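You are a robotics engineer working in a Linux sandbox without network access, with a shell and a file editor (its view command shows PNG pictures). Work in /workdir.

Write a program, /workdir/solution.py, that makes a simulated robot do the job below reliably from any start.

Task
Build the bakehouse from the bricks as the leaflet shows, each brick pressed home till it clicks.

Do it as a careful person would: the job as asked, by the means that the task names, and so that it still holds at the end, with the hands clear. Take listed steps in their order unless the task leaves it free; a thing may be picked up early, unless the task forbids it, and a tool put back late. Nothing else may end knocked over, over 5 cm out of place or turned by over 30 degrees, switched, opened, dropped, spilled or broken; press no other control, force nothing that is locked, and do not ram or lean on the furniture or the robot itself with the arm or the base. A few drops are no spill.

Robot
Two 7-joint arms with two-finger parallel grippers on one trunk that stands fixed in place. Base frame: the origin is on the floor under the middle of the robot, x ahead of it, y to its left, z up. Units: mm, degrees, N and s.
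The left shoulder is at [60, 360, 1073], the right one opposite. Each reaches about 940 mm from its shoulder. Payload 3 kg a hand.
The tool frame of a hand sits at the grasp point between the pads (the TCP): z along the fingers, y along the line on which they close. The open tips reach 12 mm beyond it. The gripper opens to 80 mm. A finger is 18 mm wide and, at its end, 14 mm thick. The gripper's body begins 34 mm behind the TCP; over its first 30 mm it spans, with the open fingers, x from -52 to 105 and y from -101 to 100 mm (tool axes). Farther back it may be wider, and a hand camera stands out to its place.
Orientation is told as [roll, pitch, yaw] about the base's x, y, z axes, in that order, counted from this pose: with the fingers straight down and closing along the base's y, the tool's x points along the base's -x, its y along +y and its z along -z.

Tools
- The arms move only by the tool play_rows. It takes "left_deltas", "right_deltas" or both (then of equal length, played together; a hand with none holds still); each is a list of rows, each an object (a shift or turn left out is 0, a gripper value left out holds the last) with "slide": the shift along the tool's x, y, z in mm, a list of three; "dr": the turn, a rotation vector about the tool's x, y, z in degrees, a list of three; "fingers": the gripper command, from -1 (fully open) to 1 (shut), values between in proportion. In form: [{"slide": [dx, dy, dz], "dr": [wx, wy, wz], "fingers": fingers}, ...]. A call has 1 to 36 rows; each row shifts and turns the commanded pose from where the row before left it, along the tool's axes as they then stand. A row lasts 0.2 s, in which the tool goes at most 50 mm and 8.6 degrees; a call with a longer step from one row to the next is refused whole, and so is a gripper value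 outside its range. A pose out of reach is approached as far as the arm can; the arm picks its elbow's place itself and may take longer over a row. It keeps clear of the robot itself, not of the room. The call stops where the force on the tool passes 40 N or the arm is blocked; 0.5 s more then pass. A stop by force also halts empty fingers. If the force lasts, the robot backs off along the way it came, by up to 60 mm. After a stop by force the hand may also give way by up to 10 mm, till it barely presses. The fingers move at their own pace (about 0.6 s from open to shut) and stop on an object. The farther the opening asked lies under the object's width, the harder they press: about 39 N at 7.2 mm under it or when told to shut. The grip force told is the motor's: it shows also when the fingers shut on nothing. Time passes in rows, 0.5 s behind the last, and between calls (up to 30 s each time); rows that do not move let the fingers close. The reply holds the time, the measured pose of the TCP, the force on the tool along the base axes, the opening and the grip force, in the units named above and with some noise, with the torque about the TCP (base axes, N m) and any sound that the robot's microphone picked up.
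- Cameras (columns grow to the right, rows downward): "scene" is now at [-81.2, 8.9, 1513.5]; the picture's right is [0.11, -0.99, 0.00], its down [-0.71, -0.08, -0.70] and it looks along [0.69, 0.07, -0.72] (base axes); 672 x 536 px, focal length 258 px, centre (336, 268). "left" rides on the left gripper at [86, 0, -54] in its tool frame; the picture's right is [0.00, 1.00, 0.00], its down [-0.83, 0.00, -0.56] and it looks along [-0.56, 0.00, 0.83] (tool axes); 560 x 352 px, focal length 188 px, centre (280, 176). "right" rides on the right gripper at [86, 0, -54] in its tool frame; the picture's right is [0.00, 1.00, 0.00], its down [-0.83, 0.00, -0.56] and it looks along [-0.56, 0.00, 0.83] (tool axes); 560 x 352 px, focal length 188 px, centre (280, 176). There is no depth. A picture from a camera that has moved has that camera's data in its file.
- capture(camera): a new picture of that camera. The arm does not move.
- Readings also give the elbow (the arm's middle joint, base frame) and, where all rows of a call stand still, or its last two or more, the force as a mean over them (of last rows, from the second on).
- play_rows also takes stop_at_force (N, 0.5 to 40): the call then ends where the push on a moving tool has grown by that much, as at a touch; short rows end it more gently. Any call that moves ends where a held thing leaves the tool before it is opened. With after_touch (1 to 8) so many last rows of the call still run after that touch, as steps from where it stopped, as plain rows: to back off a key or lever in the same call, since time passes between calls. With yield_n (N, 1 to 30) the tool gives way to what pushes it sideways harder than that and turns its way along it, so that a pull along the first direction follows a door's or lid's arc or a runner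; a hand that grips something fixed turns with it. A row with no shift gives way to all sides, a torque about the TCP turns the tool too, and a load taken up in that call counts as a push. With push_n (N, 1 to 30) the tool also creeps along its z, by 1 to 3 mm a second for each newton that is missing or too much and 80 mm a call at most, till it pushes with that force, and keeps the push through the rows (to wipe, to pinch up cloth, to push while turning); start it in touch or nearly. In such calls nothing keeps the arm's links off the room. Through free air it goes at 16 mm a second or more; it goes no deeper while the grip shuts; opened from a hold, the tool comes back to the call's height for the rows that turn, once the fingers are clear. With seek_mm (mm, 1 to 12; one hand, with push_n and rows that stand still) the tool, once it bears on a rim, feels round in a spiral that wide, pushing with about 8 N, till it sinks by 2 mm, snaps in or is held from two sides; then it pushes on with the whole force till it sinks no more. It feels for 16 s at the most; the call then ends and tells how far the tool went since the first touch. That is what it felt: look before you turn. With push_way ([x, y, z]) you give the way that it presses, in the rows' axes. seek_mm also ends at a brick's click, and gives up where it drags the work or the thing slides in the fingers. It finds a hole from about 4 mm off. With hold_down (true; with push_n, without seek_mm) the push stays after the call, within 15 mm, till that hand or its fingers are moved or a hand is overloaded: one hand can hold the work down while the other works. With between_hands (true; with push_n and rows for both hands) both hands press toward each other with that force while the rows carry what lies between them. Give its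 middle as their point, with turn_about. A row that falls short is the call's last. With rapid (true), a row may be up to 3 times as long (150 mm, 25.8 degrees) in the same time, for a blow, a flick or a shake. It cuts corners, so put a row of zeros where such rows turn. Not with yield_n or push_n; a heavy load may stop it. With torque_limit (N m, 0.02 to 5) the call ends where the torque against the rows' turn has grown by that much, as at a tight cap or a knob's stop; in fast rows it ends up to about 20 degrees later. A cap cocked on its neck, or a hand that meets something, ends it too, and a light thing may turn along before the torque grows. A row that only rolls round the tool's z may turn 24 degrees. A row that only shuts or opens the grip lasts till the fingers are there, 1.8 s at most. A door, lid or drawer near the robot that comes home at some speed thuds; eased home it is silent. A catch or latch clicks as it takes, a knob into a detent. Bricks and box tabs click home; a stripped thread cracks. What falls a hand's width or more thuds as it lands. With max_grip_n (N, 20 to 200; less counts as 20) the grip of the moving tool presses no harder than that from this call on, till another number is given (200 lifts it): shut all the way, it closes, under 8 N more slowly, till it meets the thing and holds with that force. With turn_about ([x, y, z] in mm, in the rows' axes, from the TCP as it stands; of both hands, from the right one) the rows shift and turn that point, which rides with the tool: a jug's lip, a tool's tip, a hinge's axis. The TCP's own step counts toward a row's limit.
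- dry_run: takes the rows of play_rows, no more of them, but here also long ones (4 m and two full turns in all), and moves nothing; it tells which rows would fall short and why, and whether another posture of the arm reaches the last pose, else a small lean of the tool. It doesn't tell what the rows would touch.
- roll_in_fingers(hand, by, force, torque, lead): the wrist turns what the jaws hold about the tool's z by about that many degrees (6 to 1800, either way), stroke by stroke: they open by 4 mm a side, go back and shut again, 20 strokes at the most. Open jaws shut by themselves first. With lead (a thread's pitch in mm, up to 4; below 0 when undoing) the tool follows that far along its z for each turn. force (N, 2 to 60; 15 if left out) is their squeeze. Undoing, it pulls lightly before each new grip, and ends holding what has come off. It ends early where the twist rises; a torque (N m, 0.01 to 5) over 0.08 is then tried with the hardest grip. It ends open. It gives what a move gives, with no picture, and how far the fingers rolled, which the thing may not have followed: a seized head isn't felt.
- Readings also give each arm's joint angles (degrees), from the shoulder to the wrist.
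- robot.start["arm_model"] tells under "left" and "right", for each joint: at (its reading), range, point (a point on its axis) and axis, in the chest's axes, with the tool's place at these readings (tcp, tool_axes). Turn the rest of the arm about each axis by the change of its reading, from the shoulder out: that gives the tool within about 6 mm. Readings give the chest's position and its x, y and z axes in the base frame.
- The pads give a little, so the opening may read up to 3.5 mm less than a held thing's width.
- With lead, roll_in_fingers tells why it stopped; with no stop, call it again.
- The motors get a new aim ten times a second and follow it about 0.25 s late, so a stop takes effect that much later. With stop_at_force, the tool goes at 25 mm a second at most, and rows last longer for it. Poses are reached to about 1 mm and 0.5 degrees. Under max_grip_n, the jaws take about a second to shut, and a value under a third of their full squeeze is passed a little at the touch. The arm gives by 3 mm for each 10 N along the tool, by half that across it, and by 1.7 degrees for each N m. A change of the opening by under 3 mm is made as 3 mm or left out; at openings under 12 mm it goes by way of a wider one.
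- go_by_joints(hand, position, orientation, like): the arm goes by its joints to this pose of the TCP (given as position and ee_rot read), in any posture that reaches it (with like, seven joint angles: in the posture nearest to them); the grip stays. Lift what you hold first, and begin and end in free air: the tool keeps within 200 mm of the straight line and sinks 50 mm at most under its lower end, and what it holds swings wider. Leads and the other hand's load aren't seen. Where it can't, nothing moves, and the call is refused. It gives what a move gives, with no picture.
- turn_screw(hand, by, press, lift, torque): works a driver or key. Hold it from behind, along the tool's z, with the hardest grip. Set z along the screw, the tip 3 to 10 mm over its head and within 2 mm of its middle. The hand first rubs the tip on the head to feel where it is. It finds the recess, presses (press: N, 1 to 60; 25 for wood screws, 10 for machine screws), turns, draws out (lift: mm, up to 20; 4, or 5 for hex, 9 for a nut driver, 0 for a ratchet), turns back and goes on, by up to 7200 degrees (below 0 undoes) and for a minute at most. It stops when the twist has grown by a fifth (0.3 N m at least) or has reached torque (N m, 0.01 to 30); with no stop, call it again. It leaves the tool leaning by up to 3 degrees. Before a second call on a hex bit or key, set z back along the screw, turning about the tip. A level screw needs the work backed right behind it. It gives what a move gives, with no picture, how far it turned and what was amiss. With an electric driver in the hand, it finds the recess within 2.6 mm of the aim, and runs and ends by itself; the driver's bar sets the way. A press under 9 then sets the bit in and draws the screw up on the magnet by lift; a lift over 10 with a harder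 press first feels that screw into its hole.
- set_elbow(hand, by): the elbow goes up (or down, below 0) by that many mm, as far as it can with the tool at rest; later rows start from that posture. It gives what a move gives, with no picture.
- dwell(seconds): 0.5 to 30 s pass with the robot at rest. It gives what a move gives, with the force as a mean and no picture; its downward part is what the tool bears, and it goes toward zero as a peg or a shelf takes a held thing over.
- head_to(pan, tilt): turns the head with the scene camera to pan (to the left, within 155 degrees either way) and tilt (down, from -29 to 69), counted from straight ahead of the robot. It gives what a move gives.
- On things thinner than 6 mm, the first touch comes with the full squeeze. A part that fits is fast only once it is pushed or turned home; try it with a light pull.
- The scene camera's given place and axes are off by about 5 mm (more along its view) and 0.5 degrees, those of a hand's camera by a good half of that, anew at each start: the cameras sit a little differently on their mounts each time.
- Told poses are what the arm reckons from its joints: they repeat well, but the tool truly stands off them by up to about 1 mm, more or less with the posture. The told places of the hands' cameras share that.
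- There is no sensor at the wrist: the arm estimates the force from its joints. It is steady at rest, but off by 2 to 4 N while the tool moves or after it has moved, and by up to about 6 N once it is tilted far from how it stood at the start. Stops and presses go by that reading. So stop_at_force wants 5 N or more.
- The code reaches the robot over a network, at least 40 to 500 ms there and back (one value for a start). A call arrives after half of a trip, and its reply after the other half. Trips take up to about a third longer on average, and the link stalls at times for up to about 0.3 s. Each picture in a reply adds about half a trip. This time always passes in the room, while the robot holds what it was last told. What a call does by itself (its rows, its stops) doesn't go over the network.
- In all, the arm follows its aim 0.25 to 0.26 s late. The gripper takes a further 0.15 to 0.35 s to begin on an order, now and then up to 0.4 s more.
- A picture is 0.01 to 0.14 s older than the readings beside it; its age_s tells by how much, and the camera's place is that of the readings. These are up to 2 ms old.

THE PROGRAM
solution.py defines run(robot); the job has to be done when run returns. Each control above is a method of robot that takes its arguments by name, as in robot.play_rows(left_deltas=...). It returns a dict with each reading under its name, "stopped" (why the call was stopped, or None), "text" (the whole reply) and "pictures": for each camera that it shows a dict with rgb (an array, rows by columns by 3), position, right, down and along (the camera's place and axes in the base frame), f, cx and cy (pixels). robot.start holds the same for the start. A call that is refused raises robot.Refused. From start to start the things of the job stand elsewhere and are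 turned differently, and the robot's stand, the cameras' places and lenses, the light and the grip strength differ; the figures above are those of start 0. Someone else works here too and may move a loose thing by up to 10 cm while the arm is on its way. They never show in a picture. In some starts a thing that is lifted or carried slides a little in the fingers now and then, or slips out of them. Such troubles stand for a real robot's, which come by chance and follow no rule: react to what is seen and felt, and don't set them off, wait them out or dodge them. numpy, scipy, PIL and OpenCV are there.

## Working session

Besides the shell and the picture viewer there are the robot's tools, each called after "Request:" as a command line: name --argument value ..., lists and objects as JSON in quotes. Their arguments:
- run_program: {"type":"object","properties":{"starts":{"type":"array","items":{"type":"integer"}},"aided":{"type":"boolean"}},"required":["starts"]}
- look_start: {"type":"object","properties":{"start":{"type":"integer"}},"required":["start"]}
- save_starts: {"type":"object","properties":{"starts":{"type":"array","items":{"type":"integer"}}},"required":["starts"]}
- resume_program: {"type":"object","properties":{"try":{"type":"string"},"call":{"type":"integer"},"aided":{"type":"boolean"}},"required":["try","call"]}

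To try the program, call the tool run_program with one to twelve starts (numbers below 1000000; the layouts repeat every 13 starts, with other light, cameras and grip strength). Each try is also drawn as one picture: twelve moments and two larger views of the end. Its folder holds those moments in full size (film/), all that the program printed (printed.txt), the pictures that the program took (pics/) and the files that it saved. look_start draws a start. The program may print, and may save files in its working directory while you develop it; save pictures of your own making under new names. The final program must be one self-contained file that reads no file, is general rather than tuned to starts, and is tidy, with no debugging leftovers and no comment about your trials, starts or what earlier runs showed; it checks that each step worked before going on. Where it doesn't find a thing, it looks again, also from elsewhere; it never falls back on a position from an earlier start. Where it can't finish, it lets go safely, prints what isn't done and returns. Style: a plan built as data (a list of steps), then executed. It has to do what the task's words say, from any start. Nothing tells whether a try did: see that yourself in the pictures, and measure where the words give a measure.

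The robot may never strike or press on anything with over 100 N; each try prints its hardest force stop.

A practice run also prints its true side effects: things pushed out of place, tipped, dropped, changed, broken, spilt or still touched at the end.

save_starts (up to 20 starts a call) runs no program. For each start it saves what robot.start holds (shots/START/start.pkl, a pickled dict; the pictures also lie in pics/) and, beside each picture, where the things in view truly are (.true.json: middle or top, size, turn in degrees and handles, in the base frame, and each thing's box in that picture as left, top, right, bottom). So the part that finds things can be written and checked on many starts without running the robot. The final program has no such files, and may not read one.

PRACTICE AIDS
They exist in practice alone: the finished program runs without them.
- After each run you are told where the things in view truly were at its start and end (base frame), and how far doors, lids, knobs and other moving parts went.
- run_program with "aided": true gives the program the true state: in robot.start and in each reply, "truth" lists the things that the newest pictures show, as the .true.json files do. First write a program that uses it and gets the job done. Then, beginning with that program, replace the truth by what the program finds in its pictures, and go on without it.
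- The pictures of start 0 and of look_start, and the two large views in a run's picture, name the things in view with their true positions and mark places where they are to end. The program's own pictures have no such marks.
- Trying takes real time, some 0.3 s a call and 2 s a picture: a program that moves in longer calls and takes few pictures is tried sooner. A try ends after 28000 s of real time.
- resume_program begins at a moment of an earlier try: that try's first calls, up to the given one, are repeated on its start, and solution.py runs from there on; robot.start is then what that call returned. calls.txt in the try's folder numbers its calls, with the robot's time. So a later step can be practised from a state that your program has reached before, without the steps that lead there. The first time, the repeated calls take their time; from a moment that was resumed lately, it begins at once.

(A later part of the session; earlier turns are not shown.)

Request:
run_program --starts '[200,201,202,203,204,205,206,207,208,209,210,211]'

```text
start 200: the program ran to its end; ended at 1347 s after 573 calls; force stops 0; side effects: none; picture: runs/034_start200/film.png
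truly, at the start (base frame, mm): green base plate middle [780.0, 56.0, 745.0], turned 99.0 degrees; orange two-by-two building plate middle [632.0, 403.0, 745.0], turned -156.0 degrees; grey two-by-two brick middle [759.0, -250.0, 752.0], turned 58.0 degrees; grey two-by-two brick middle [759.0, -74.0, 752.0], turned 80.0 degrees; white two-by-six arch brick middle [614.0, 223.0, 752.0], turned 129.0 degrees; white two-by-two brick middle [690.0, -165.0, 752.0], turned 6.0 degrees; white two-by-two brick middle [768.0, 498.0, 752.0], turned 110.0 degrees; brown two-by-eight building plate middle [752.0, 285.0, 745.0], turned -165.0 degrees; red two-by-two brick middle [885.0, -116.0, 752.0], turned 146.0 degrees; red two-by-three sloped brick middle [628.0, -181.0, 752.0], turned -156.0 degrees; red two-by-three sloped brick middle [668.0, -4.0, 752.0], turned -42.0 degrees; black two-by-two brick middle [646.0, -292.0, 752.0], turned 172.0 degrees; brown two-by-two brick middle [706.0, 205.0, 752.0], turned -157.0 degrees; yellow two-by-two sloped brick middle [601.0, -99.0, 752.0], turned 65.0 degrees; white round brick middle [626.0, 82.0, 752.0], turned -172.0 degrees
truly, at the end (base frame, mm): green base plate middle [698.0, 38.0, 745.0], turned 106.0 degrees; orange two-by-two building plate middle [709.0, 349.0, 745.0], turned 46.0 degrees; grey two-by-two brick middle [759.0, -250.0, 752.0], turned 58.0 degrees; grey two-by-two brick middle [759.0, -74.0, 752.0], turned 80.0 degrees; white two-by-six arch brick middle [614.0, 223.0, 752.0], turned 129.0 degrees; white two-by-two brick middle [690.0, -164.0, 752.0], turned 6.0 degrees; white two-by-two brick middle [768.0, 498.0, 752.0], turned 110.0 degrees; brown two-by-eight building plate middle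 [752.0, 285.0, 745.0], turned -165.0 degrees; red two-by-two brick middle [828.0, -114.0, 752.0], turned 146.0 degrees; red two-by-three sloped brick middle [628.0, -181.0, 752.0], turned -156.0 degrees; red two-by-three sloped brick middle [585.0, -31.0, 752.0], turned 18.0 degrees; black two-by-two brick middle [646.0, -292.0, 752.0], turned 172.0 degrees; brown two-by-two brick middle [706.0, 205.0, 752.0], turned -157.0 degrees; yellow two-by-two sloped brick middle [601.0, -99.0, 752.0], turned 65.0 degrees; white round brick middle [588.0, 76.0, 752.0], turned -171.0 degrees
Trying again, since the orange plate isn't held by its sides.
While recovering: the orange plate has left the fingers.
Standing the fallen orange plate up.
Standing the fallen orange plate up.
Standing the fallen orange plate up.
Standing the fallen orange plate up.
Standing the fallen orange plate up.
Trying again, since the orange plate didn't stay on its studs.
Standing the fallen orange plate up.
Standing the fallen orange plate up.
Standing the fallen orange plate up.
Standing the fallen orange plate up.
Standing the fallen orange plate up.
Trying again, since the left arm refused a move (row 13 steps farther than a row can; nothing moved).
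Trying again, since the left hand didn't get where it was sent.
Trying again, since the left hand didn't get where it was sent.
Trying again, since the left hand didn't get where it was sent.
Trying again, since the left hand didn't get where it was sent.
Trying again, since the left hand didn't get where it was sent.
Trying again, since the left hand didn't get where it was sent.
Trying again, since the left hand didn't get where it was sent.
Trying again, since the left hand didn't get where it was sent.
Trying again, since the left hand didn't get where it was sent.
Trying again, since the left hand didn't get where it was sent.
Trying again, since the left hand didn't get where it was sent.
Trying again, since the left hand didn't get where it was sent.
Trying again, since the left hand didn't get where it was sent.
Not done: step 2, the orange plate.
Not done: step 3, the grey brick.
Not done: step 3, the grey brick.
Not done: step 4, the white arch.
Not done: step 5, the white brick.
Not done: step 5, the white brick.
Not done: step 6, the long brown plate.
Not done: step 7, the red brick.
Not done: step 7, the red slope.
Not done: step 7, the red slope.
Not done: step 8, the black brick.
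Not done: step 9, the brown brick.
Not done: step 10, the white round brick.
Not done: step 10, the yellow slope.

start 201: the program ran to its end; ended at 996 s after 435 calls; force stops 0; side effects: none; picture: runs/034_start201/film.png
truly, at the start (base frame, mm): green base plate middle [842.0, -20.0, 745.0], turned -46.0 degrees; orange two-by-two building plate middle [587.0, 161.0, 745.0], turned -74.0 degrees; grey two-by-two brick middle [688.0, -9.0, 752.0], turned -145.0 degrees; grey two-by-two brick middle [606.0, 87.0, 752.0], turned -68.0 degrees; white two-by-six arch brick middle [715.0, 185.0, 752.0], turned 96.0 degrees; white two-by-two brick middle [685.0, -218.0, 752.0], turned -176.0 degrees; white two-by-two brick middle [656.0, 143.0, 752.0], turned 162.0 degrees; brown two-by-eight building plate middle [824.0, 214.0, 745.0], turned -143.0 degrees; red two-by-two brick middle [819.0, -372.0, 752.0], turned 155.0 degrees; red two-by-three sloped brick middle [618.0, -109.0, 752.0], turned 18.0 degrees; red two-by-three sloped brick middle [610.0, -39.0, 752.0], turned -97.0 degrees; black two-by-two brick middle [710.0, -135.0, 752.0], turned -29.0 degrees; brown two-by-two brick middle [717.0, 392.0, 752.0], turned -102.0 degrees; yellow two-by-two sloped brick middle [676.0, -387.0, 752.0], turned -152.0 degrees; white round brick middle [766.0, 117.0, 752.0], turned -82.0 degrees
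truly, at the end (base frame, mm): green base plate middle [722.0, 0.0, 745.0], turned -46.0 degrees; orange two-by-two building plate middle [722.0, 23.0, 752.0], turned -46.0 degrees; grey two-by-two brick middle [744.0, 0.0, 758.0], turned 134.0 degrees; grey two-by-two brick middle [700.0, 46.0, 758.0], turned 44.0 degrees; white two-by-six arch brick middle [722.0, 23.0, 777.0], turned 134.0 degrees; white two-by-two brick middle [744.0, 0.0, 796.0], turned -136.0 degrees; white two-by-two brick middle [700.0, 46.0, 797.0], turned 134.0 degrees; brown two-by-eight building plate middle [722.0, 23.0, 809.0], turned -46.0 degrees; red two-by-two brick middle [722.0, 23.0, 822.0], turned -136.0 degrees; red two-by-three sloped brick middle [750.0, -6.0, 822.0], turned -46.0 degrees; red two-by-three sloped brick middle [695.0, 52.0, 822.0], turned 134.0 degrees; black two-by-two brick middle [722.0, 23.0, 841.0], turned -46.0 degrees; brown two-by-two brick middle [743.0, -68.0, 758.0], turned 44.0 degrees; yellow two-by-two sloped brick middle [743.0, -68.0, 777.0], turned -46.0 degrees; white round brick middle [734.0, 23.0, 861.0], turned -22.0 degrees

start 202: the program ran to its end; ended at 1003 s after 469 calls; force stops 0; side effects: none; picture: runs/034_start202/film.png
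truly, at the start (base frame, mm): green base plate middle [800.0, 67.0, 745.0], turned 8.0 degrees; orange two-by-two building plate middle [629.0, -95.0, 745.0], turned 36.0 degrees; grey two-by-two brick middle [785.0, -42.0, 752.0], turned 177.0 degrees; grey two-by-two brick middle [675.0, -18.0, 752.0], turned -178.0 degrees; white two-by-six arch brick middle [770.0, 209.0, 752.0], turned 26.0 degrees; white two-by-two brick middle [811.0, -415.0, 752.0], turned 148.0 degrees; white two-by-two brick middle [624.0, 298.0, 752.0], turned -159.0 degrees; brown two-by-eight building plate middle [643.0, 480.0, 745.0], turned 149.0 degrees; red two-by-two brick middle [729.0, -153.0, 752.0], turned -163.0 degrees; red two-by-three sloped brick middle [699.0, -329.0, 752.0], turned -151.0 degrees; red two-by-three sloped brick middle [615.0, 56.0, 752.0], turned -172.0 degrees; black two-by-two brick middle [923.0, -196.0, 752.0], turned -108.0 degrees; brown two-by-two brick middle [862.0, 304.0, 752.0], turned 170.0 degrees; yellow two-by-two sloped brick middle [612.0, -20.0, 752.0], turned -172.0 degrees; white round brick middle [579.0, 245.0, 752.0], turned 117.0 degrees
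truly, at the end (base frame, mm): green base plate middle [662.0, 104.0, 745.0], turned 8.0 degrees; orange two-by-two building plate middle [644.0, 118.0, 752.0], turned 8.0 degrees; grey two-by-two brick middle [676.0, 122.0, 758.0], turned 8.0 degrees; grey two-by-two brick middle [612.0, 113.0, 758.0], turned -172.0 degrees; white two-by-six arch brick middle [644.0, 118.0, 777.0], turned 8.0 degrees; white two-by-two brick middle [676.0, 123.0, 797.0], turned -172.0 degrees; white two-by-two brick middle [612.0, 113.0, 797.0], turned 98.0 degrees; brown two-by-eight building plate middle [644.0, 118.0, 809.0], turned -172.0 degrees; red two-by-two brick middle [644.0, 118.0, 822.0], turned -172.0 degrees; red two-by-three sloped brick middle [683.0, 124.0, 822.0], turned 8.0 degrees; red two-by-three sloped brick middle [604.0, 112.0, 822.0], turned -172.0 degrees; black two-by-two brick middle [644.0, 118.0, 841.0], turned -82.0 degrees; brown two-by-two brick middle [730.0, 82.0, 758.0], turned 8.0 degrees; yellow two-by-two sloped brick middle [730.0, 82.0, 777.0], turned 8.0 degrees; white round brick middle [651.0, 127.0, 861.0], turned 135.0 degrees

start 203: the program ran to its end; ended at 854 s after 457 calls; force stops 1, the hardest at 40 N; side effects: none; picture: runs/034_start203/film.png
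truly, at the start (base frame, mm): green base plate middle [820.0, 190.0, 745.0], turned -174.0 degrees; orange two-by-two building plate middle [773.0, -35.0, 745.0], turned -166.0 degrees; grey two-by-two brick middle [844.0, -19.0, 752.0], turned -93.0 degrees; grey two-by-two brick middle [809.0, -305.0, 752.0], turned 44.0 degrees; white two-by-six arch brick middle [716.0, 393.0, 752.0], turned 86.0 degrees; white two-by-two brick middle [740.0, 46.0, 752.0], turned 101.0 degrees; white two-by-two brick middle [670.0, 280.0, 752.0], turned -146.0 degrees; brown two-by-eight building plate middle [630.0, 392.0, 745.0], turned -108.0 degrees; red two-by-two brick middle [809.0, -226.0, 752.0], turned 79.0 degrees; red two-by-three sloped brick middle [696.0, -251.0, 752.0], turned -122.0 degrees; red two-by-three sloped brick middle [611.0, -166.0, 752.0], turned -151.0 degrees; black two-by-two brick middle [879.0, 39.0, 752.0], turned -58.0 degrees; brown two-by-two brick middle [657.0, 178.0, 752.0], turned -162.0 degrees; yellow two-by-two sloped brick middle [792.0, -104.0, 752.0], turned -39.0 degrees; white round brick middle [887.0, 390.0, 752.0], turned -136.0 degrees
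truly, at the end (base frame, mm): green base plate middle [668.0, 150.0, 745.0], turned -173.0 degrees; orange two-by-two building plate middle [650.0, 164.0, 752.0], turned -173.0 degrees; grey two-by-two brick middle [618.0, 161.0, 758.0], turned -83.0 degrees; grey two-by-two brick middle [682.0, 168.0, 758.0], turned 97.0 degrees; white two-by-six arch brick middle [650.0, 164.0, 777.0], turned -173.0 degrees; white two-by-two brick middle [618.0, 161.0, 797.0], turned 97.0 degrees; white two-by-two brick middle [682.0, 168.0, 797.0], turned -173.0 degrees; brown two-by-eight building plate middle [650.0, 164.0, 809.0], turned 7.0 degrees; red two-by-two brick middle [650.0, 164.0, 822.0], turned -173.0 degrees; red two-by-three sloped brick middle [690.0, 169.0, 822.0], turned 7.0 degrees; red two-by-three sloped brick middle [610.0, 160.0, 822.0], turned -173.0 degrees; black two-by-two brick middle [650.0, 164.0, 841.0], turned -83.0 degrees; brown two-by-two brick middle [735.0, 126.0, 758.0], turned -83.0 degrees; yellow two-by-two sloped brick middle [735.0, 126.0, 777.0], turned 6.0 degrees; white round brick middle [657.0, 173.0, 861.0], turned -36.0 degrees

start 204: the program ran to its end; ended at 2161 s after 905 calls; force stops 0; side effects: none; picture: runs/034_start204/film.png
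truly, at the start (base frame, mm): green base plate middle [629.0, -289.0, 745.0], turned -90.0 degrees; orange two-by-two building plate middle [832.0, 298.0, 745.0], turned -47.0 degrees; grey two-by-two brick middle [595.0, -432.0, 752.0], turned -100.0 degrees; grey two-by-two brick middle [778.0, -80.0, 752.0], turned 115.0 degrees; white two-by-six arch brick middle [831.0, 5.0, 752.0], turned 52.0 degrees; white two-by-two brick middle [786.0, -281.0, 752.0], turned -147.0 degrees; white two-by-two brick middle [695.0, 239.0, 752.0], turned 61.0 degrees; brown two-by-eight building plate middle [643.0, 361.0, 745.0], turned 93.0 degrees; red two-by-two brick middle [654.0, -520.0, 752.0], turned 6.0 degrees; red two-by-three sloped brick middle [706.0, -99.0, 752.0], turned 135.0 degrees; red two-by-three sloped brick middle [798.0, -192.0, 752.0], turned 15.0 degrees; black two-by-two brick middle [759.0, -525.0, 752.0], turned -67.0 degrees; brown two-by-two brick middle [748.0, 51.0, 752.0], turned -133.0 degrees; yellow two-by-two sloped brick middle [861.0, -451.0, 752.0], turned -35.0 degrees; white round brick middle [588.0, -52.0, 752.0], turned 157.0 degrees
truly, at the end (base frame, mm): green base plate middle [664.0, -117.0, 745.0], turned -89.0 degrees; orange two-by-two building plate middle [680.0, -101.0, 752.0], turned 1.0 degrees; grey two-by-two brick middle [680.0, -133.0, 758.0], turned -89.0 degrees; grey two-by-two brick middle [679.0, -69.0, 758.0], turned -179.0 degrees; white two-by-six arch brick middle [680.0, -101.0, 777.0], turned 91.0 degrees; white two-by-two brick middle [679.0, -69.0, 796.0], turned -179.0 degrees; white two-by-two brick middle [680.0, -133.0, 797.0], turned 1.0 degrees; brown two-by-eight building plate middle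 [680.0, -101.0, 809.0], turned 91.0 degrees; red two-by-two brick middle [680.0, -101.0, 822.0], turned 91.0 degrees; red two-by-three sloped brick middle [679.0, -61.0, 822.0], turned 91.0 degrees; red two-by-three sloped brick middle [680.0, -141.0, 822.0], turned -89.0 degrees; black two-by-two brick middle [679.0, -101.0, 841.0], turned 1.0 degrees; brown two-by-two brick middle [632.0, -182.0, 758.0], turned -179.0 degrees; yellow two-by-two sloped brick middle [861.0, -451.0, 752.0], turned -35.0 degrees
Trying again, since the house isn't where it was.
Trying again, since the white round brick didn't stay on its studs.
Standing the fallen white round brick up.
Trying again, since the white round brick lies where no grip gets at it.
Standing the fallen white round brick up.
Trying again, since the white round brick lies where no grip gets at it.
Trying again, since there is no way to get at the white round brick.
Trying again, since there is no way to get at the white round brick.
Trying again, since there is no way to get at the white round brick.
Trying again, since there is no way to get at the white round brick.
Trying again, since there is no way to get at the white round brick.
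Not done: step 10, the white round brick.
Not done: step 10, the yellow slope.

start 205: the program ran to its end; ended at 1057 s after 462 calls; force stops 0; side effects: none; picture: runs/034_start205/film.png
truly, at the start (base frame, mm): green base plate middle [797.0, 141.0, 745.0], turned -26.0 degrees; orange two-by-two building plate middle [620.0, 339.0, 745.0], turned -104.0 degrees; grey two-by-two brick middle [859.0, -395.0, 752.0], turned 80.0 degrees; grey two-by-two brick middle [813.0, -36.0, 752.0], turned -142.0 degrees; white two-by-six arch brick middle [754.0, -155.0, 752.0], turned 104.0 degrees; white two-by-two brick middle [673.0, -25.0, 752.0], turned -83.0 degrees; white two-by-two brick middle [665.0, 245.0, 752.0], turned -7.0 degrees; brown two-by-eight building plate middle [775.0, 345.0, 745.0], turned -7.0 degrees; red two-by-two brick middle [668.0, -232.0, 752.0], turned -131.0 degrees; red two-by-three sloped brick middle [605.0, 115.0, 752.0], turned 112.0 degrees; red two-by-three sloped brick middle [731.0, -354.0, 752.0], turned -80.0 degrees; black two-by-two brick middle [886.0, -44.0, 752.0], turned 74.0 degrees; brown two-by-two brick middle [598.0, 44.0, 752.0], turned -174.0 degrees; yellow two-by-two sloped brick middle [852.0, -264.0, 752.0], turned -26.0 degrees; white round brick middle [620.0, -70.0, 752.0], turned -102.0 degrees
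truly, at the end (base frame, mm): green base plate middle [684.0, 3.0, 745.0], turned -25.0 degrees; orange two-by-two building plate middle [677.0, 24.0, 752.0], turned -115.0 degrees; grey two-by-two brick middle [706.0, 10.0, 758.0], turned 65.0 degrees; grey two-by-two brick middle [648.0, 38.0, 758.0], turned 155.0 degrees; white two-by-six arch brick middle [677.0, 24.0, 777.0], turned 155.0 degrees; white two-by-two brick middle [648.0, 38.0, 796.0], turned -25.0 degrees; white two-by-two brick middle [706.0, 11.0, 797.0], turned 65.0 degrees; brown two-by-eight building plate middle [677.0, 24.0, 809.0], turned -25.0 degrees; red two-by-two brick middle [677.0, 24.0, 822.0], turned 155.0 degrees; red two-by-three sloped brick middle [641.0, 41.0, 822.0], turned 155.0 degrees; red two-by-three sloped brick middle [713.0, 7.0, 822.0], turned -25.0 degrees; black two-by-two brick middle [677.0, 24.0, 841.0], turned -25.0 degrees; brown two-by-two brick middle [729.0, -53.0, 758.0], turned 64.0 degrees; yellow two-by-two sloped brick middle [728.0, -53.0, 777.0], turned -26.0 degrees; white round brick middle [688.0, 28.0, 861.0], turned -106.0 degrees

start 206: the program ran to its end; ended at 989 s after 501 calls; force stops 0; side effects: none; picture: runs/034_start206/film.png
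truly, at the start (base frame, mm): green base plate middle [800.0, -92.0, 745.0], turned 136.0 degrees; orange two-by-two building plate middle [788.0, 176.0, 745.0], turned 21.0 degrees; grey two-by-two brick middle [658.0, -24.0, 752.0], turned 164.0 degrees; grey two-by-two brick middle [656.0, -105.0, 752.0], turned -80.0 degrees; white two-by-six arch brick middle [803.0, 434.0, 752.0], turned 31.0 degrees; white two-by-two brick middle [692.0, -384.0, 752.0], turned -48.0 degrees; white two-by-two brick middle [737.0, 41.0, 752.0], turned -56.0 degrees; brown two-by-eight building plate middle [626.0, 174.0, 745.0], turned -97.0 degrees; red two-by-two brick middle [733.0, -322.0, 752.0], turned 131.0 degrees; red two-by-three sloped brick middle [595.0, -130.0, 752.0], turned 12.0 degrees; red two-by-three sloped brick middle [850.0, -318.0, 752.0], turned -14.0 degrees; black two-by-two brick middle [743.0, -229.0, 752.0], turned -60.0 degrees; brown two-by-two brick middle [634.0, 361.0, 752.0], turned 4.0 degrees; yellow two-by-two sloped brick middle [665.0, -262.0, 752.0], turned -47.0 degrees; white round brick middle [770.0, 279.0, 752.0], turned -31.0 degrees
truly, at the end (base frame, mm): green base plate middle [686.0, 6.0, 745.0], turned 135.0 degrees; orange two-by-two building plate middle [686.0, 29.0, 752.0], turned -45.0 degrees; grey two-by-two brick middle [709.0, 6.0, 758.0], turned -135.0 degrees; grey two-by-two brick middle [663.0, 52.0, 758.0], turned 45.0 degrees; white two-by-six arch brick middle [686.0, 29.0, 777.0], turned -45.0 degrees; white two-by-two brick middle [709.0, 6.0, 796.0], turned 45.0 degrees; white two-by-two brick middle [664.0, 52.0, 796.0], turned 45.0 degrees; brown two-by-eight building plate middle [686.0,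 29.0, 809.0], turned -45.0 degrees; red two-by-two brick middle [686.0, 29.0, 822.0], turned 135.0 degrees; red two-by-three sloped brick middle [658.0, 58.0, 822.0], turned 135.0 degrees; red two-by-three sloped brick middle [714.0, 1.0, 822.0], turned -45.0 degrees; black two-by-two brick middle [686.0, 29.0, 841.0], turned -45.0 degrees; brown two-by-two brick middle [709.0, -61.0, 758.0], turned -135.0 degrees; yellow two-by-two sloped brick middle [709.0, -61.0, 777.0], turned -45.0 degrees; white round brick middle [697.0, 29.0, 861.0], turned 21.0 degrees
Trying again, since the house isn't where it was.

start 207: the program ran to its end; ended at 998 s after 502 calls; force stops 0; side effects: none; picture: runs/034_start207/film.png
truly, at the start (base frame, mm): green base plate middle [871.0, 118.0, 745.0], turned 123.0 degrees; orange two-by-two building plate middle [807.0, 526.0, 745.0], turned 18.0 degrees; grey two-by-two brick middle [656.0, -116.0, 752.0], turned -38.0 degrees; grey two-by-two brick middle [740.0, -309.0, 752.0], turned 176.0 degrees; white two-by-six arch brick middle [848.0, -53.0, 752.0], turned 24.0 degrees; white two-by-two brick middle [738.0, -219.0, 752.0], turned 101.0 degrees; white two-by-two brick middle [694.0, 290.0, 752.0], turned -2.0 degrees; brown two-by-eight building plate middle [633.0, 165.0, 745.0], turned 91.0 degrees; red two-by-two brick middle [747.0, -118.0, 752.0], turned 87.0 degrees; red two-by-three sloped brick middle [696.0, -44.0, 752.0], turned 135.0 degrees; red two-by-three sloped brick middle [680.0, -269.0, 752.0], turned 97.0 degrees; black two-by-two brick middle [750.0, 117.0, 752.0], turned 150.0 degrees; brown two-by-two brick middle [690.0, 186.0, 752.0], turned -119.0 degrees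; yellow two-by-two sloped brick middle [592.0, -258.0, 752.0], turned 165.0 degrees; white round brick middle [837.0, 275.0, 752.0], turned 12.0 degrees
truly, at the end (base frame, mm): green base plate middle [719.0, 17.0, 745.0], turned 119.0 degrees; orange two-by-two building plate middle [725.0, 39.0, 752.0], turned -61.0 degrees; grey two-by-two brick middle [710.0, 67.0, 758.0], turned -61.0 degrees; grey two-by-two brick middle [741.0, 11.0, 758.0], turned -61.0 degrees; white two-by-six arch brick middle [725.0, 39.0, 777.0], turned 119.0 degrees; white two-by-two brick middle [710.0, 67.0, 797.0], turned -151.0 degrees; white two-by-two brick middle [741.0, 11.0, 796.0], turned 29.0 degrees; brown two-by-eight building plate middle [726.0, 39.0, 809.0], turned 119.0 degrees; red two-by-two brick middle [726.0, 39.0, 822.0], turned 119.0 degrees; red two-by-three sloped brick middle [706.0, 74.0, 822.0], turned 119.0 degrees; red two-by-three sloped brick middle [745.0, 4.0, 822.0], turned -61.0 degrees; black two-by-two brick middle [726.0, 39.0, 841.0], turned -151.0 degrees; brown two-by-two brick middle [723.0, -54.0, 758.0], turned 29.0 degrees; yellow two-by-two sloped brick middle [723.0, -54.0, 777.0], turned -61.0 degrees; white round brick middle [737.0, 36.0, 860.0], turned -52.0 degrees
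Trying again, since the house isn't where it was.

start 208: the program ran to its end; ended at 908 s after 443 calls; force stops 0; side effects: none; picture: runs/034_start208/film.png
truly, at the start (base frame, mm): green base plate middle [746.0, -206.0, 745.0], turned 83.0 degrees; orange two-by-two building plate middle [667.0, 221.0, 745.0], turned 88.0 degrees; grey two-by-two brick middle [850.0, -334.0, 752.0], turned 168.0 degrees; grey two-by-two brick middle [645.0, -71.0, 752.0], turned -35.0 degrees; white two-by-six arch brick middle [768.0, -23.0, 752.0], turned -157.0 degrees; white two-by-two brick middle [650.0, -327.0, 752.0], turned -71.0 degrees; white two-by-two brick middle [610.0, 193.0, 752.0], turned -96.0 degrees; brown two-by-eight building plate middle [642.0, 342.0, 745.0], turned -133.0 degrees; red two-by-two brick middle [777.0, -386.0, 752.0], turned -54.0 degrees; red two-by-three sloped brick middle [905.0, -138.0, 752.0], turned -146.0 degrees; red two-by-three sloped brick middle [647.0, -1.0, 752.0], turned 46.0 degrees; black two-by-two brick middle [714.0, -327.0, 752.0], turned -91.0 degrees; brown two-by-two brick middle [804.0, 329.0, 752.0], turned -118.0 degrees; yellow two-by-two sloped brick middle [613.0, -233.0, 752.0], turned 36.0 degrees; white round brick middle [671.0, 133.0, 752.0], turned 126.0 degrees
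truly, at the end (base frame, mm): green base plate middle [649.0, -145.0, 745.0], turned 83.0 degrees; orange two-by-two building plate middle [632.0, -159.0, 752.0], turned -7.0 degrees; grey two-by-two brick middle [635.0, -127.0, 758.0], turned 173.0 degrees; grey two-by-two brick middle [628.0, -191.0, 758.0], turned -97.0 degrees; white two-by-six arch brick middle [632.0, -159.0, 777.0], turned -97.0 degrees; white two-by-two brick middle [628.0, -191.0, 797.0], turned -7.0 degrees; white two-by-two brick middle [635.0, -127.0, 797.0], turned 173.0 degrees; brown two-by-eight building plate middle [632.0, -159.0, 809.0], turned -97.0 degrees; red two-by-two brick middle [632.0, -159.0, 822.0], turned -97.0 degrees; red two-by-three sloped brick middle [636.0, -119.0, 822.0], turned 83.0 degrees; red two-by-three sloped brick middle [627.0, -199.0, 822.0], turned -97.0 degrees; black two-by-two brick middle [632.0, -159.0, 841.0], turned -7.0 degrees; brown two-by-two brick middle [689.0, -85.0, 758.0], turned 173.0 degrees; yellow two-by-two sloped brick middle [689.0, -85.0, 777.0], turned 83.0 degrees; white round brick middle [625.0, -150.0, 861.0], turned 132.0 degrees

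start 209: the program ran to its end; ended at 1195 s after 562 calls; force stops 0; side effects: none; picture: runs/034_start209/film.png
truly, at the start (base frame, mm): green base plate middle [782.0, -127.0, 745.0], turned 109.0 degrees; orange two-by-two building plate middle [647.0, 123.0, 745.0], turned 143.0 degrees; grey two-by-two brick middle [855.0, -332.0, 752.0], turned 49.0 degrees; grey two-by-two brick middle [868.0, -437.0, 752.0], turned 93.0 degrees; white two-by-six arch brick middle [659.0, 377.0, 752.0], turned 144.0 degrees; white two-by-two brick middle [644.0, -225.0, 752.0], turned -91.0 degrees; white two-by-two brick middle [916.0, 300.0, 752.0], turned 174.0 degrees; brown two-by-eight building plate middle [778.0, 90.0, 745.0], turned 25.0 degrees; red two-by-two brick middle [696.0, 11.0, 752.0], turned -170.0 degrees; red two-by-three sloped brick middle [618.0, 5.0, 752.0], turned -77.0 degrees; red two-by-three sloped brick middle [716.0, -453.0, 752.0], turned -24.0 degrees; black two-by-two brick middle [745.0, -349.0, 752.0], turned 173.0 degrees; brown two-by-two brick middle [626.0, 231.0, 752.0], turned 109.0 degrees; yellow two-by-two sloped brick middle [662.0, -111.0, 752.0], turned -177.0 degrees; white round brick middle [580.0, 153.0, 752.0], turned -88.0 degrees
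truly, at the end (base frame, mm): green base plate middle [732.0, -12.0, 745.0], turned 109.0 degrees; orange two-by-two building plate middle [742.0, 9.0, 752.0], turned 109.0 degrees; grey two-by-two brick middle [731.0, 39.0, 758.0], turned 19.0 degrees; grey two-by-two brick middle [752.0, -22.0, 758.0], turned 19.0 degrees; white two-by-six arch brick middle [742.0, 9.0, 777.0], turned 109.0 degrees; white two-by-two brick middle [731.0, 39.0, 797.0], turned -71.0 degrees; white two-by-two brick middle [752.0, -22.0, 797.0], turned -161.0 degrees; brown two-by-eight building plate middle [742.0, 9.0, 809.0], turned -71.0 degrees; red two-by-two brick middle [742.0, 9.0, 822.0], turned -71.0 degrees; red two-by-three sloped brick middle [729.0, 47.0, 822.0], turned 109.0 degrees; red two-by-three sloped brick middle [755.0, -29.0, 822.0], turned -71.0 degrees; black two-by-two brick middle [742.0, 9.0, 841.0], turned -161.0 degrees; brown two-by-two brick middle [722.0, -82.0, 758.0], turned -161.0 degrees; yellow two-by-two sloped brick middle [722.0, -82.0, 777.0], turned -71.0 degrees; white round brick middle [752.0, 4.0, 861.0], turned -99.0 degrees
Trying again, since the house isn't where it was.
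Trying again, since the house isn't where it was.

start 210: the program ran to its end; ended at 1086 s after 492 calls; force stops 2, the hardest at 43 N; side effects: none; picture: runs/034_start210/film.png
truly, at the start (base frame, mm): green base plate middle [749.0, -118.0, 745.0], turned 90.0 degrees; orange two-by-two building plate middle [738.0, 216.0, 745.0], turned 73.0 degrees; grey two-by-two brick middle [887.0, -268.0, 752.0], turned 36.0 degrees; grey two-by-two brick middle [727.0, -347.0, 752.0], turned 41.0 degrees; white two-by-six arch brick middle [888.0, -133.0, 752.0], turned -75.0 degrees; white two-by-two brick middle [616.0, -310.0, 752.0], turned -132.0 degrees; white two-by-two brick middle [655.0, 27.0, 752.0], turned 174.0 degrees; brown two-by-eight building plate middle [910.0, 169.0, 745.0], turned 153.0 degrees; red two-by-two brick middle [801.0, -406.0, 752.0], turned 173.0 degrees; red two-by-three sloped brick middle [680.0, -425.0, 752.0], turned 115.0 degrees; red two-by-three sloped brick middle [603.0, -415.0, 752.0], turned 1.0 degrees; black two-by-two brick middle [650.0, -501.0, 752.0], turned 97.0 degrees; brown two-by-two brick middle [659.0, 263.0, 752.0], turned 10.0 degrees; yellow two-by-two sloped brick middle [689.0, -264.0, 752.0], turned -67.0 degrees; white round brick middle [796.0, 190.0, 752.0], turned -148.0 degrees
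truly, at the end (base frame, mm): green base plate middle [670.0, -100.0, 745.0], turned 92.0 degrees; orange two-by-two building plate middle [685.0, -83.0, 752.0], turned 2.0 degrees; grey two-by-two brick middle [686.0, -115.0, 758.0], turned 92.0 degrees; grey two-by-two brick middle [684.0, -51.0, 758.0], turned 92.0 degrees; white two-by-six arch brick middle [685.0, -83.0, 777.0], turned -88.0 degrees; white two-by-two brick middle [686.0, -115.0, 797.0], turned -88.0 degrees; white two-by-two brick middle [684.0, -51.0, 797.0], turned -178.0 degrees; brown two-by-eight building plate middle [943.0, 126.0, 745.0], turned 152.0 degrees; red two-by-two brick middle [801.0, -406.0, 752.0], turned 173.0 degrees; red two-by-three sloped brick middle [680.0, -425.0, 752.0], turned 115.0 degrees; red two-by-three sloped brick middle [603.0, -415.0, 752.0], turned 1.0 degrees; black two-by-two brick middle [650.0, -501.0, 752.0], turned 97.0 degrees; brown two-by-two brick middle [659.0, 263.0, 752.0], turned 10.0 degrees; yellow two-by-two sloped brick middle [689.0, -264.0, 752.0], turned -67.0 degrees; white round brick middle [751.0, 206.0, 752.0], turned 18.0 degrees
Trying again, since the fingers met something beside the long brown plate.
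Trying again, since there is no way to get at the long brown plate.
Trying again, since there is no way to get at the long brown plate.
Trying again, since there is no way to get at the long brown plate.
Trying again, since there is no way to get at the long brown plate.
Trying again, since there is no way to get at the long brown plate.
Trying again, since there is no way to get at the long brown plate.
Trying again, since there is no way to get at the long brown plate.
Trying again, since there is no way to get at the long brown plate.
Not done: step 6, the long brown plate.
Not done: step 7, the red brick.
Not done: step 7, the red slope.
Not done: step 7, the red slope.
Not done: step 8, the black brick.
Not done: step 9, the brown brick.
Not done: step 10, the white round brick.
Not done: step 10, the yellow slope.

start 211: the program ran to its end; ended at 1736 s after 754 calls; force stops 0; side effects: none; picture: runs/034_start211/film.png
truly, at the start (base frame, mm): green base plate middle [715.0, 6.0, 745.0], turned -6.0 degrees; orange two-by-two building plate middle [669.0, 259.0, 745.0], turned 178.0 degrees; grey two-by-two brick middle [628.0, -456.0, 752.0], turned -81.0 degrees; grey two-by-two brick middle [730.0, -133.0, 752.0], turned -87.0 degrees; white two-by-six arch brick middle [619.0, 354.0, 752.0], turned -90.0 degrees; white two-by-two brick middle [722.0, -220.0, 752.0], turned -178.0 degrees; white two-by-two brick middle [787.0, 298.0, 752.0], turned 47.0 degrees; brown two-by-eight building plate middle [821.0, 155.0, 745.0], turned 164.0 degrees; red two-by-two brick middle [877.0, -172.0, 752.0], turned -152.0 degrees; red two-by-three sloped brick middle [855.0, -241.0, 752.0], turned 144.0 degrees; red two-by-three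 sloped brick middle [925.0, -285.0, 752.0], turned -97.0 degrees; black two-by-two brick middle [647.0, -334.0, 752.0], turned 69.0 degrees; brown two-by-two brick middle [612.0, 202.0, 752.0], turned -44.0 degrees; yellow two-by-two sloped brick middle [934.0, -492.0, 752.0], turned 133.0 degrees; white round brick middle [583.0, -1.0, 752.0], turned 141.0 degrees
truly, at the end (base frame, mm): green base plate middle [661.0, -30.0, 745.0], turned -11.0 degrees; orange two-by-two building plate middle [649.0, -11.0, 752.0], turned -11.0 degrees; grey two-by-two brick middle [680.0, -18.0, 758.0], turned 169.0 degrees; grey two-by-two brick middle [617.0, -5.0, 758.0], turned 169.0 degrees; white two-by-six arch brick middle [649.0, -11.0, 777.0], turned -11.0 degrees; white two-by-two brick middle [617.0, -5.0, 797.0], turned 169.0 degrees; white two-by-two brick middle [680.0, -18.0, 797.0], turned 79.0 degrees; brown two-by-eight building plate middle [649.0, -11.0, 809.0], turned 169.0 degrees; red two-by-two brick middle [649.0, -11.0, 822.0], turned 79.0 degrees; red two-by-three sloped brick middle [610.0, -3.0, 822.0], turned 169.0 degrees; red two-by-three sloped brick middle [688.0, -19.0, 822.0], turned -11.0 degrees; black two-by-two brick middle [649.0, -11.0, 841.0], turned 169.0 degrees; brown two-by-two brick middle [718.0, -74.0, 758.0], turned 79.0 degrees; yellow two-by-two sloped brick middle [718.0, -74.0, 777.0], turned -11.0 degrees; white round brick middle [658.0, -5.0, 861.0], turned 127.0 degrees
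Trying again, since the orange plate isn't held by its sides.
Trying again, since the orange plate has left the fingers.
Trying again, since the house isn't where it was.
Trying again, since the house isn't where it was.
```

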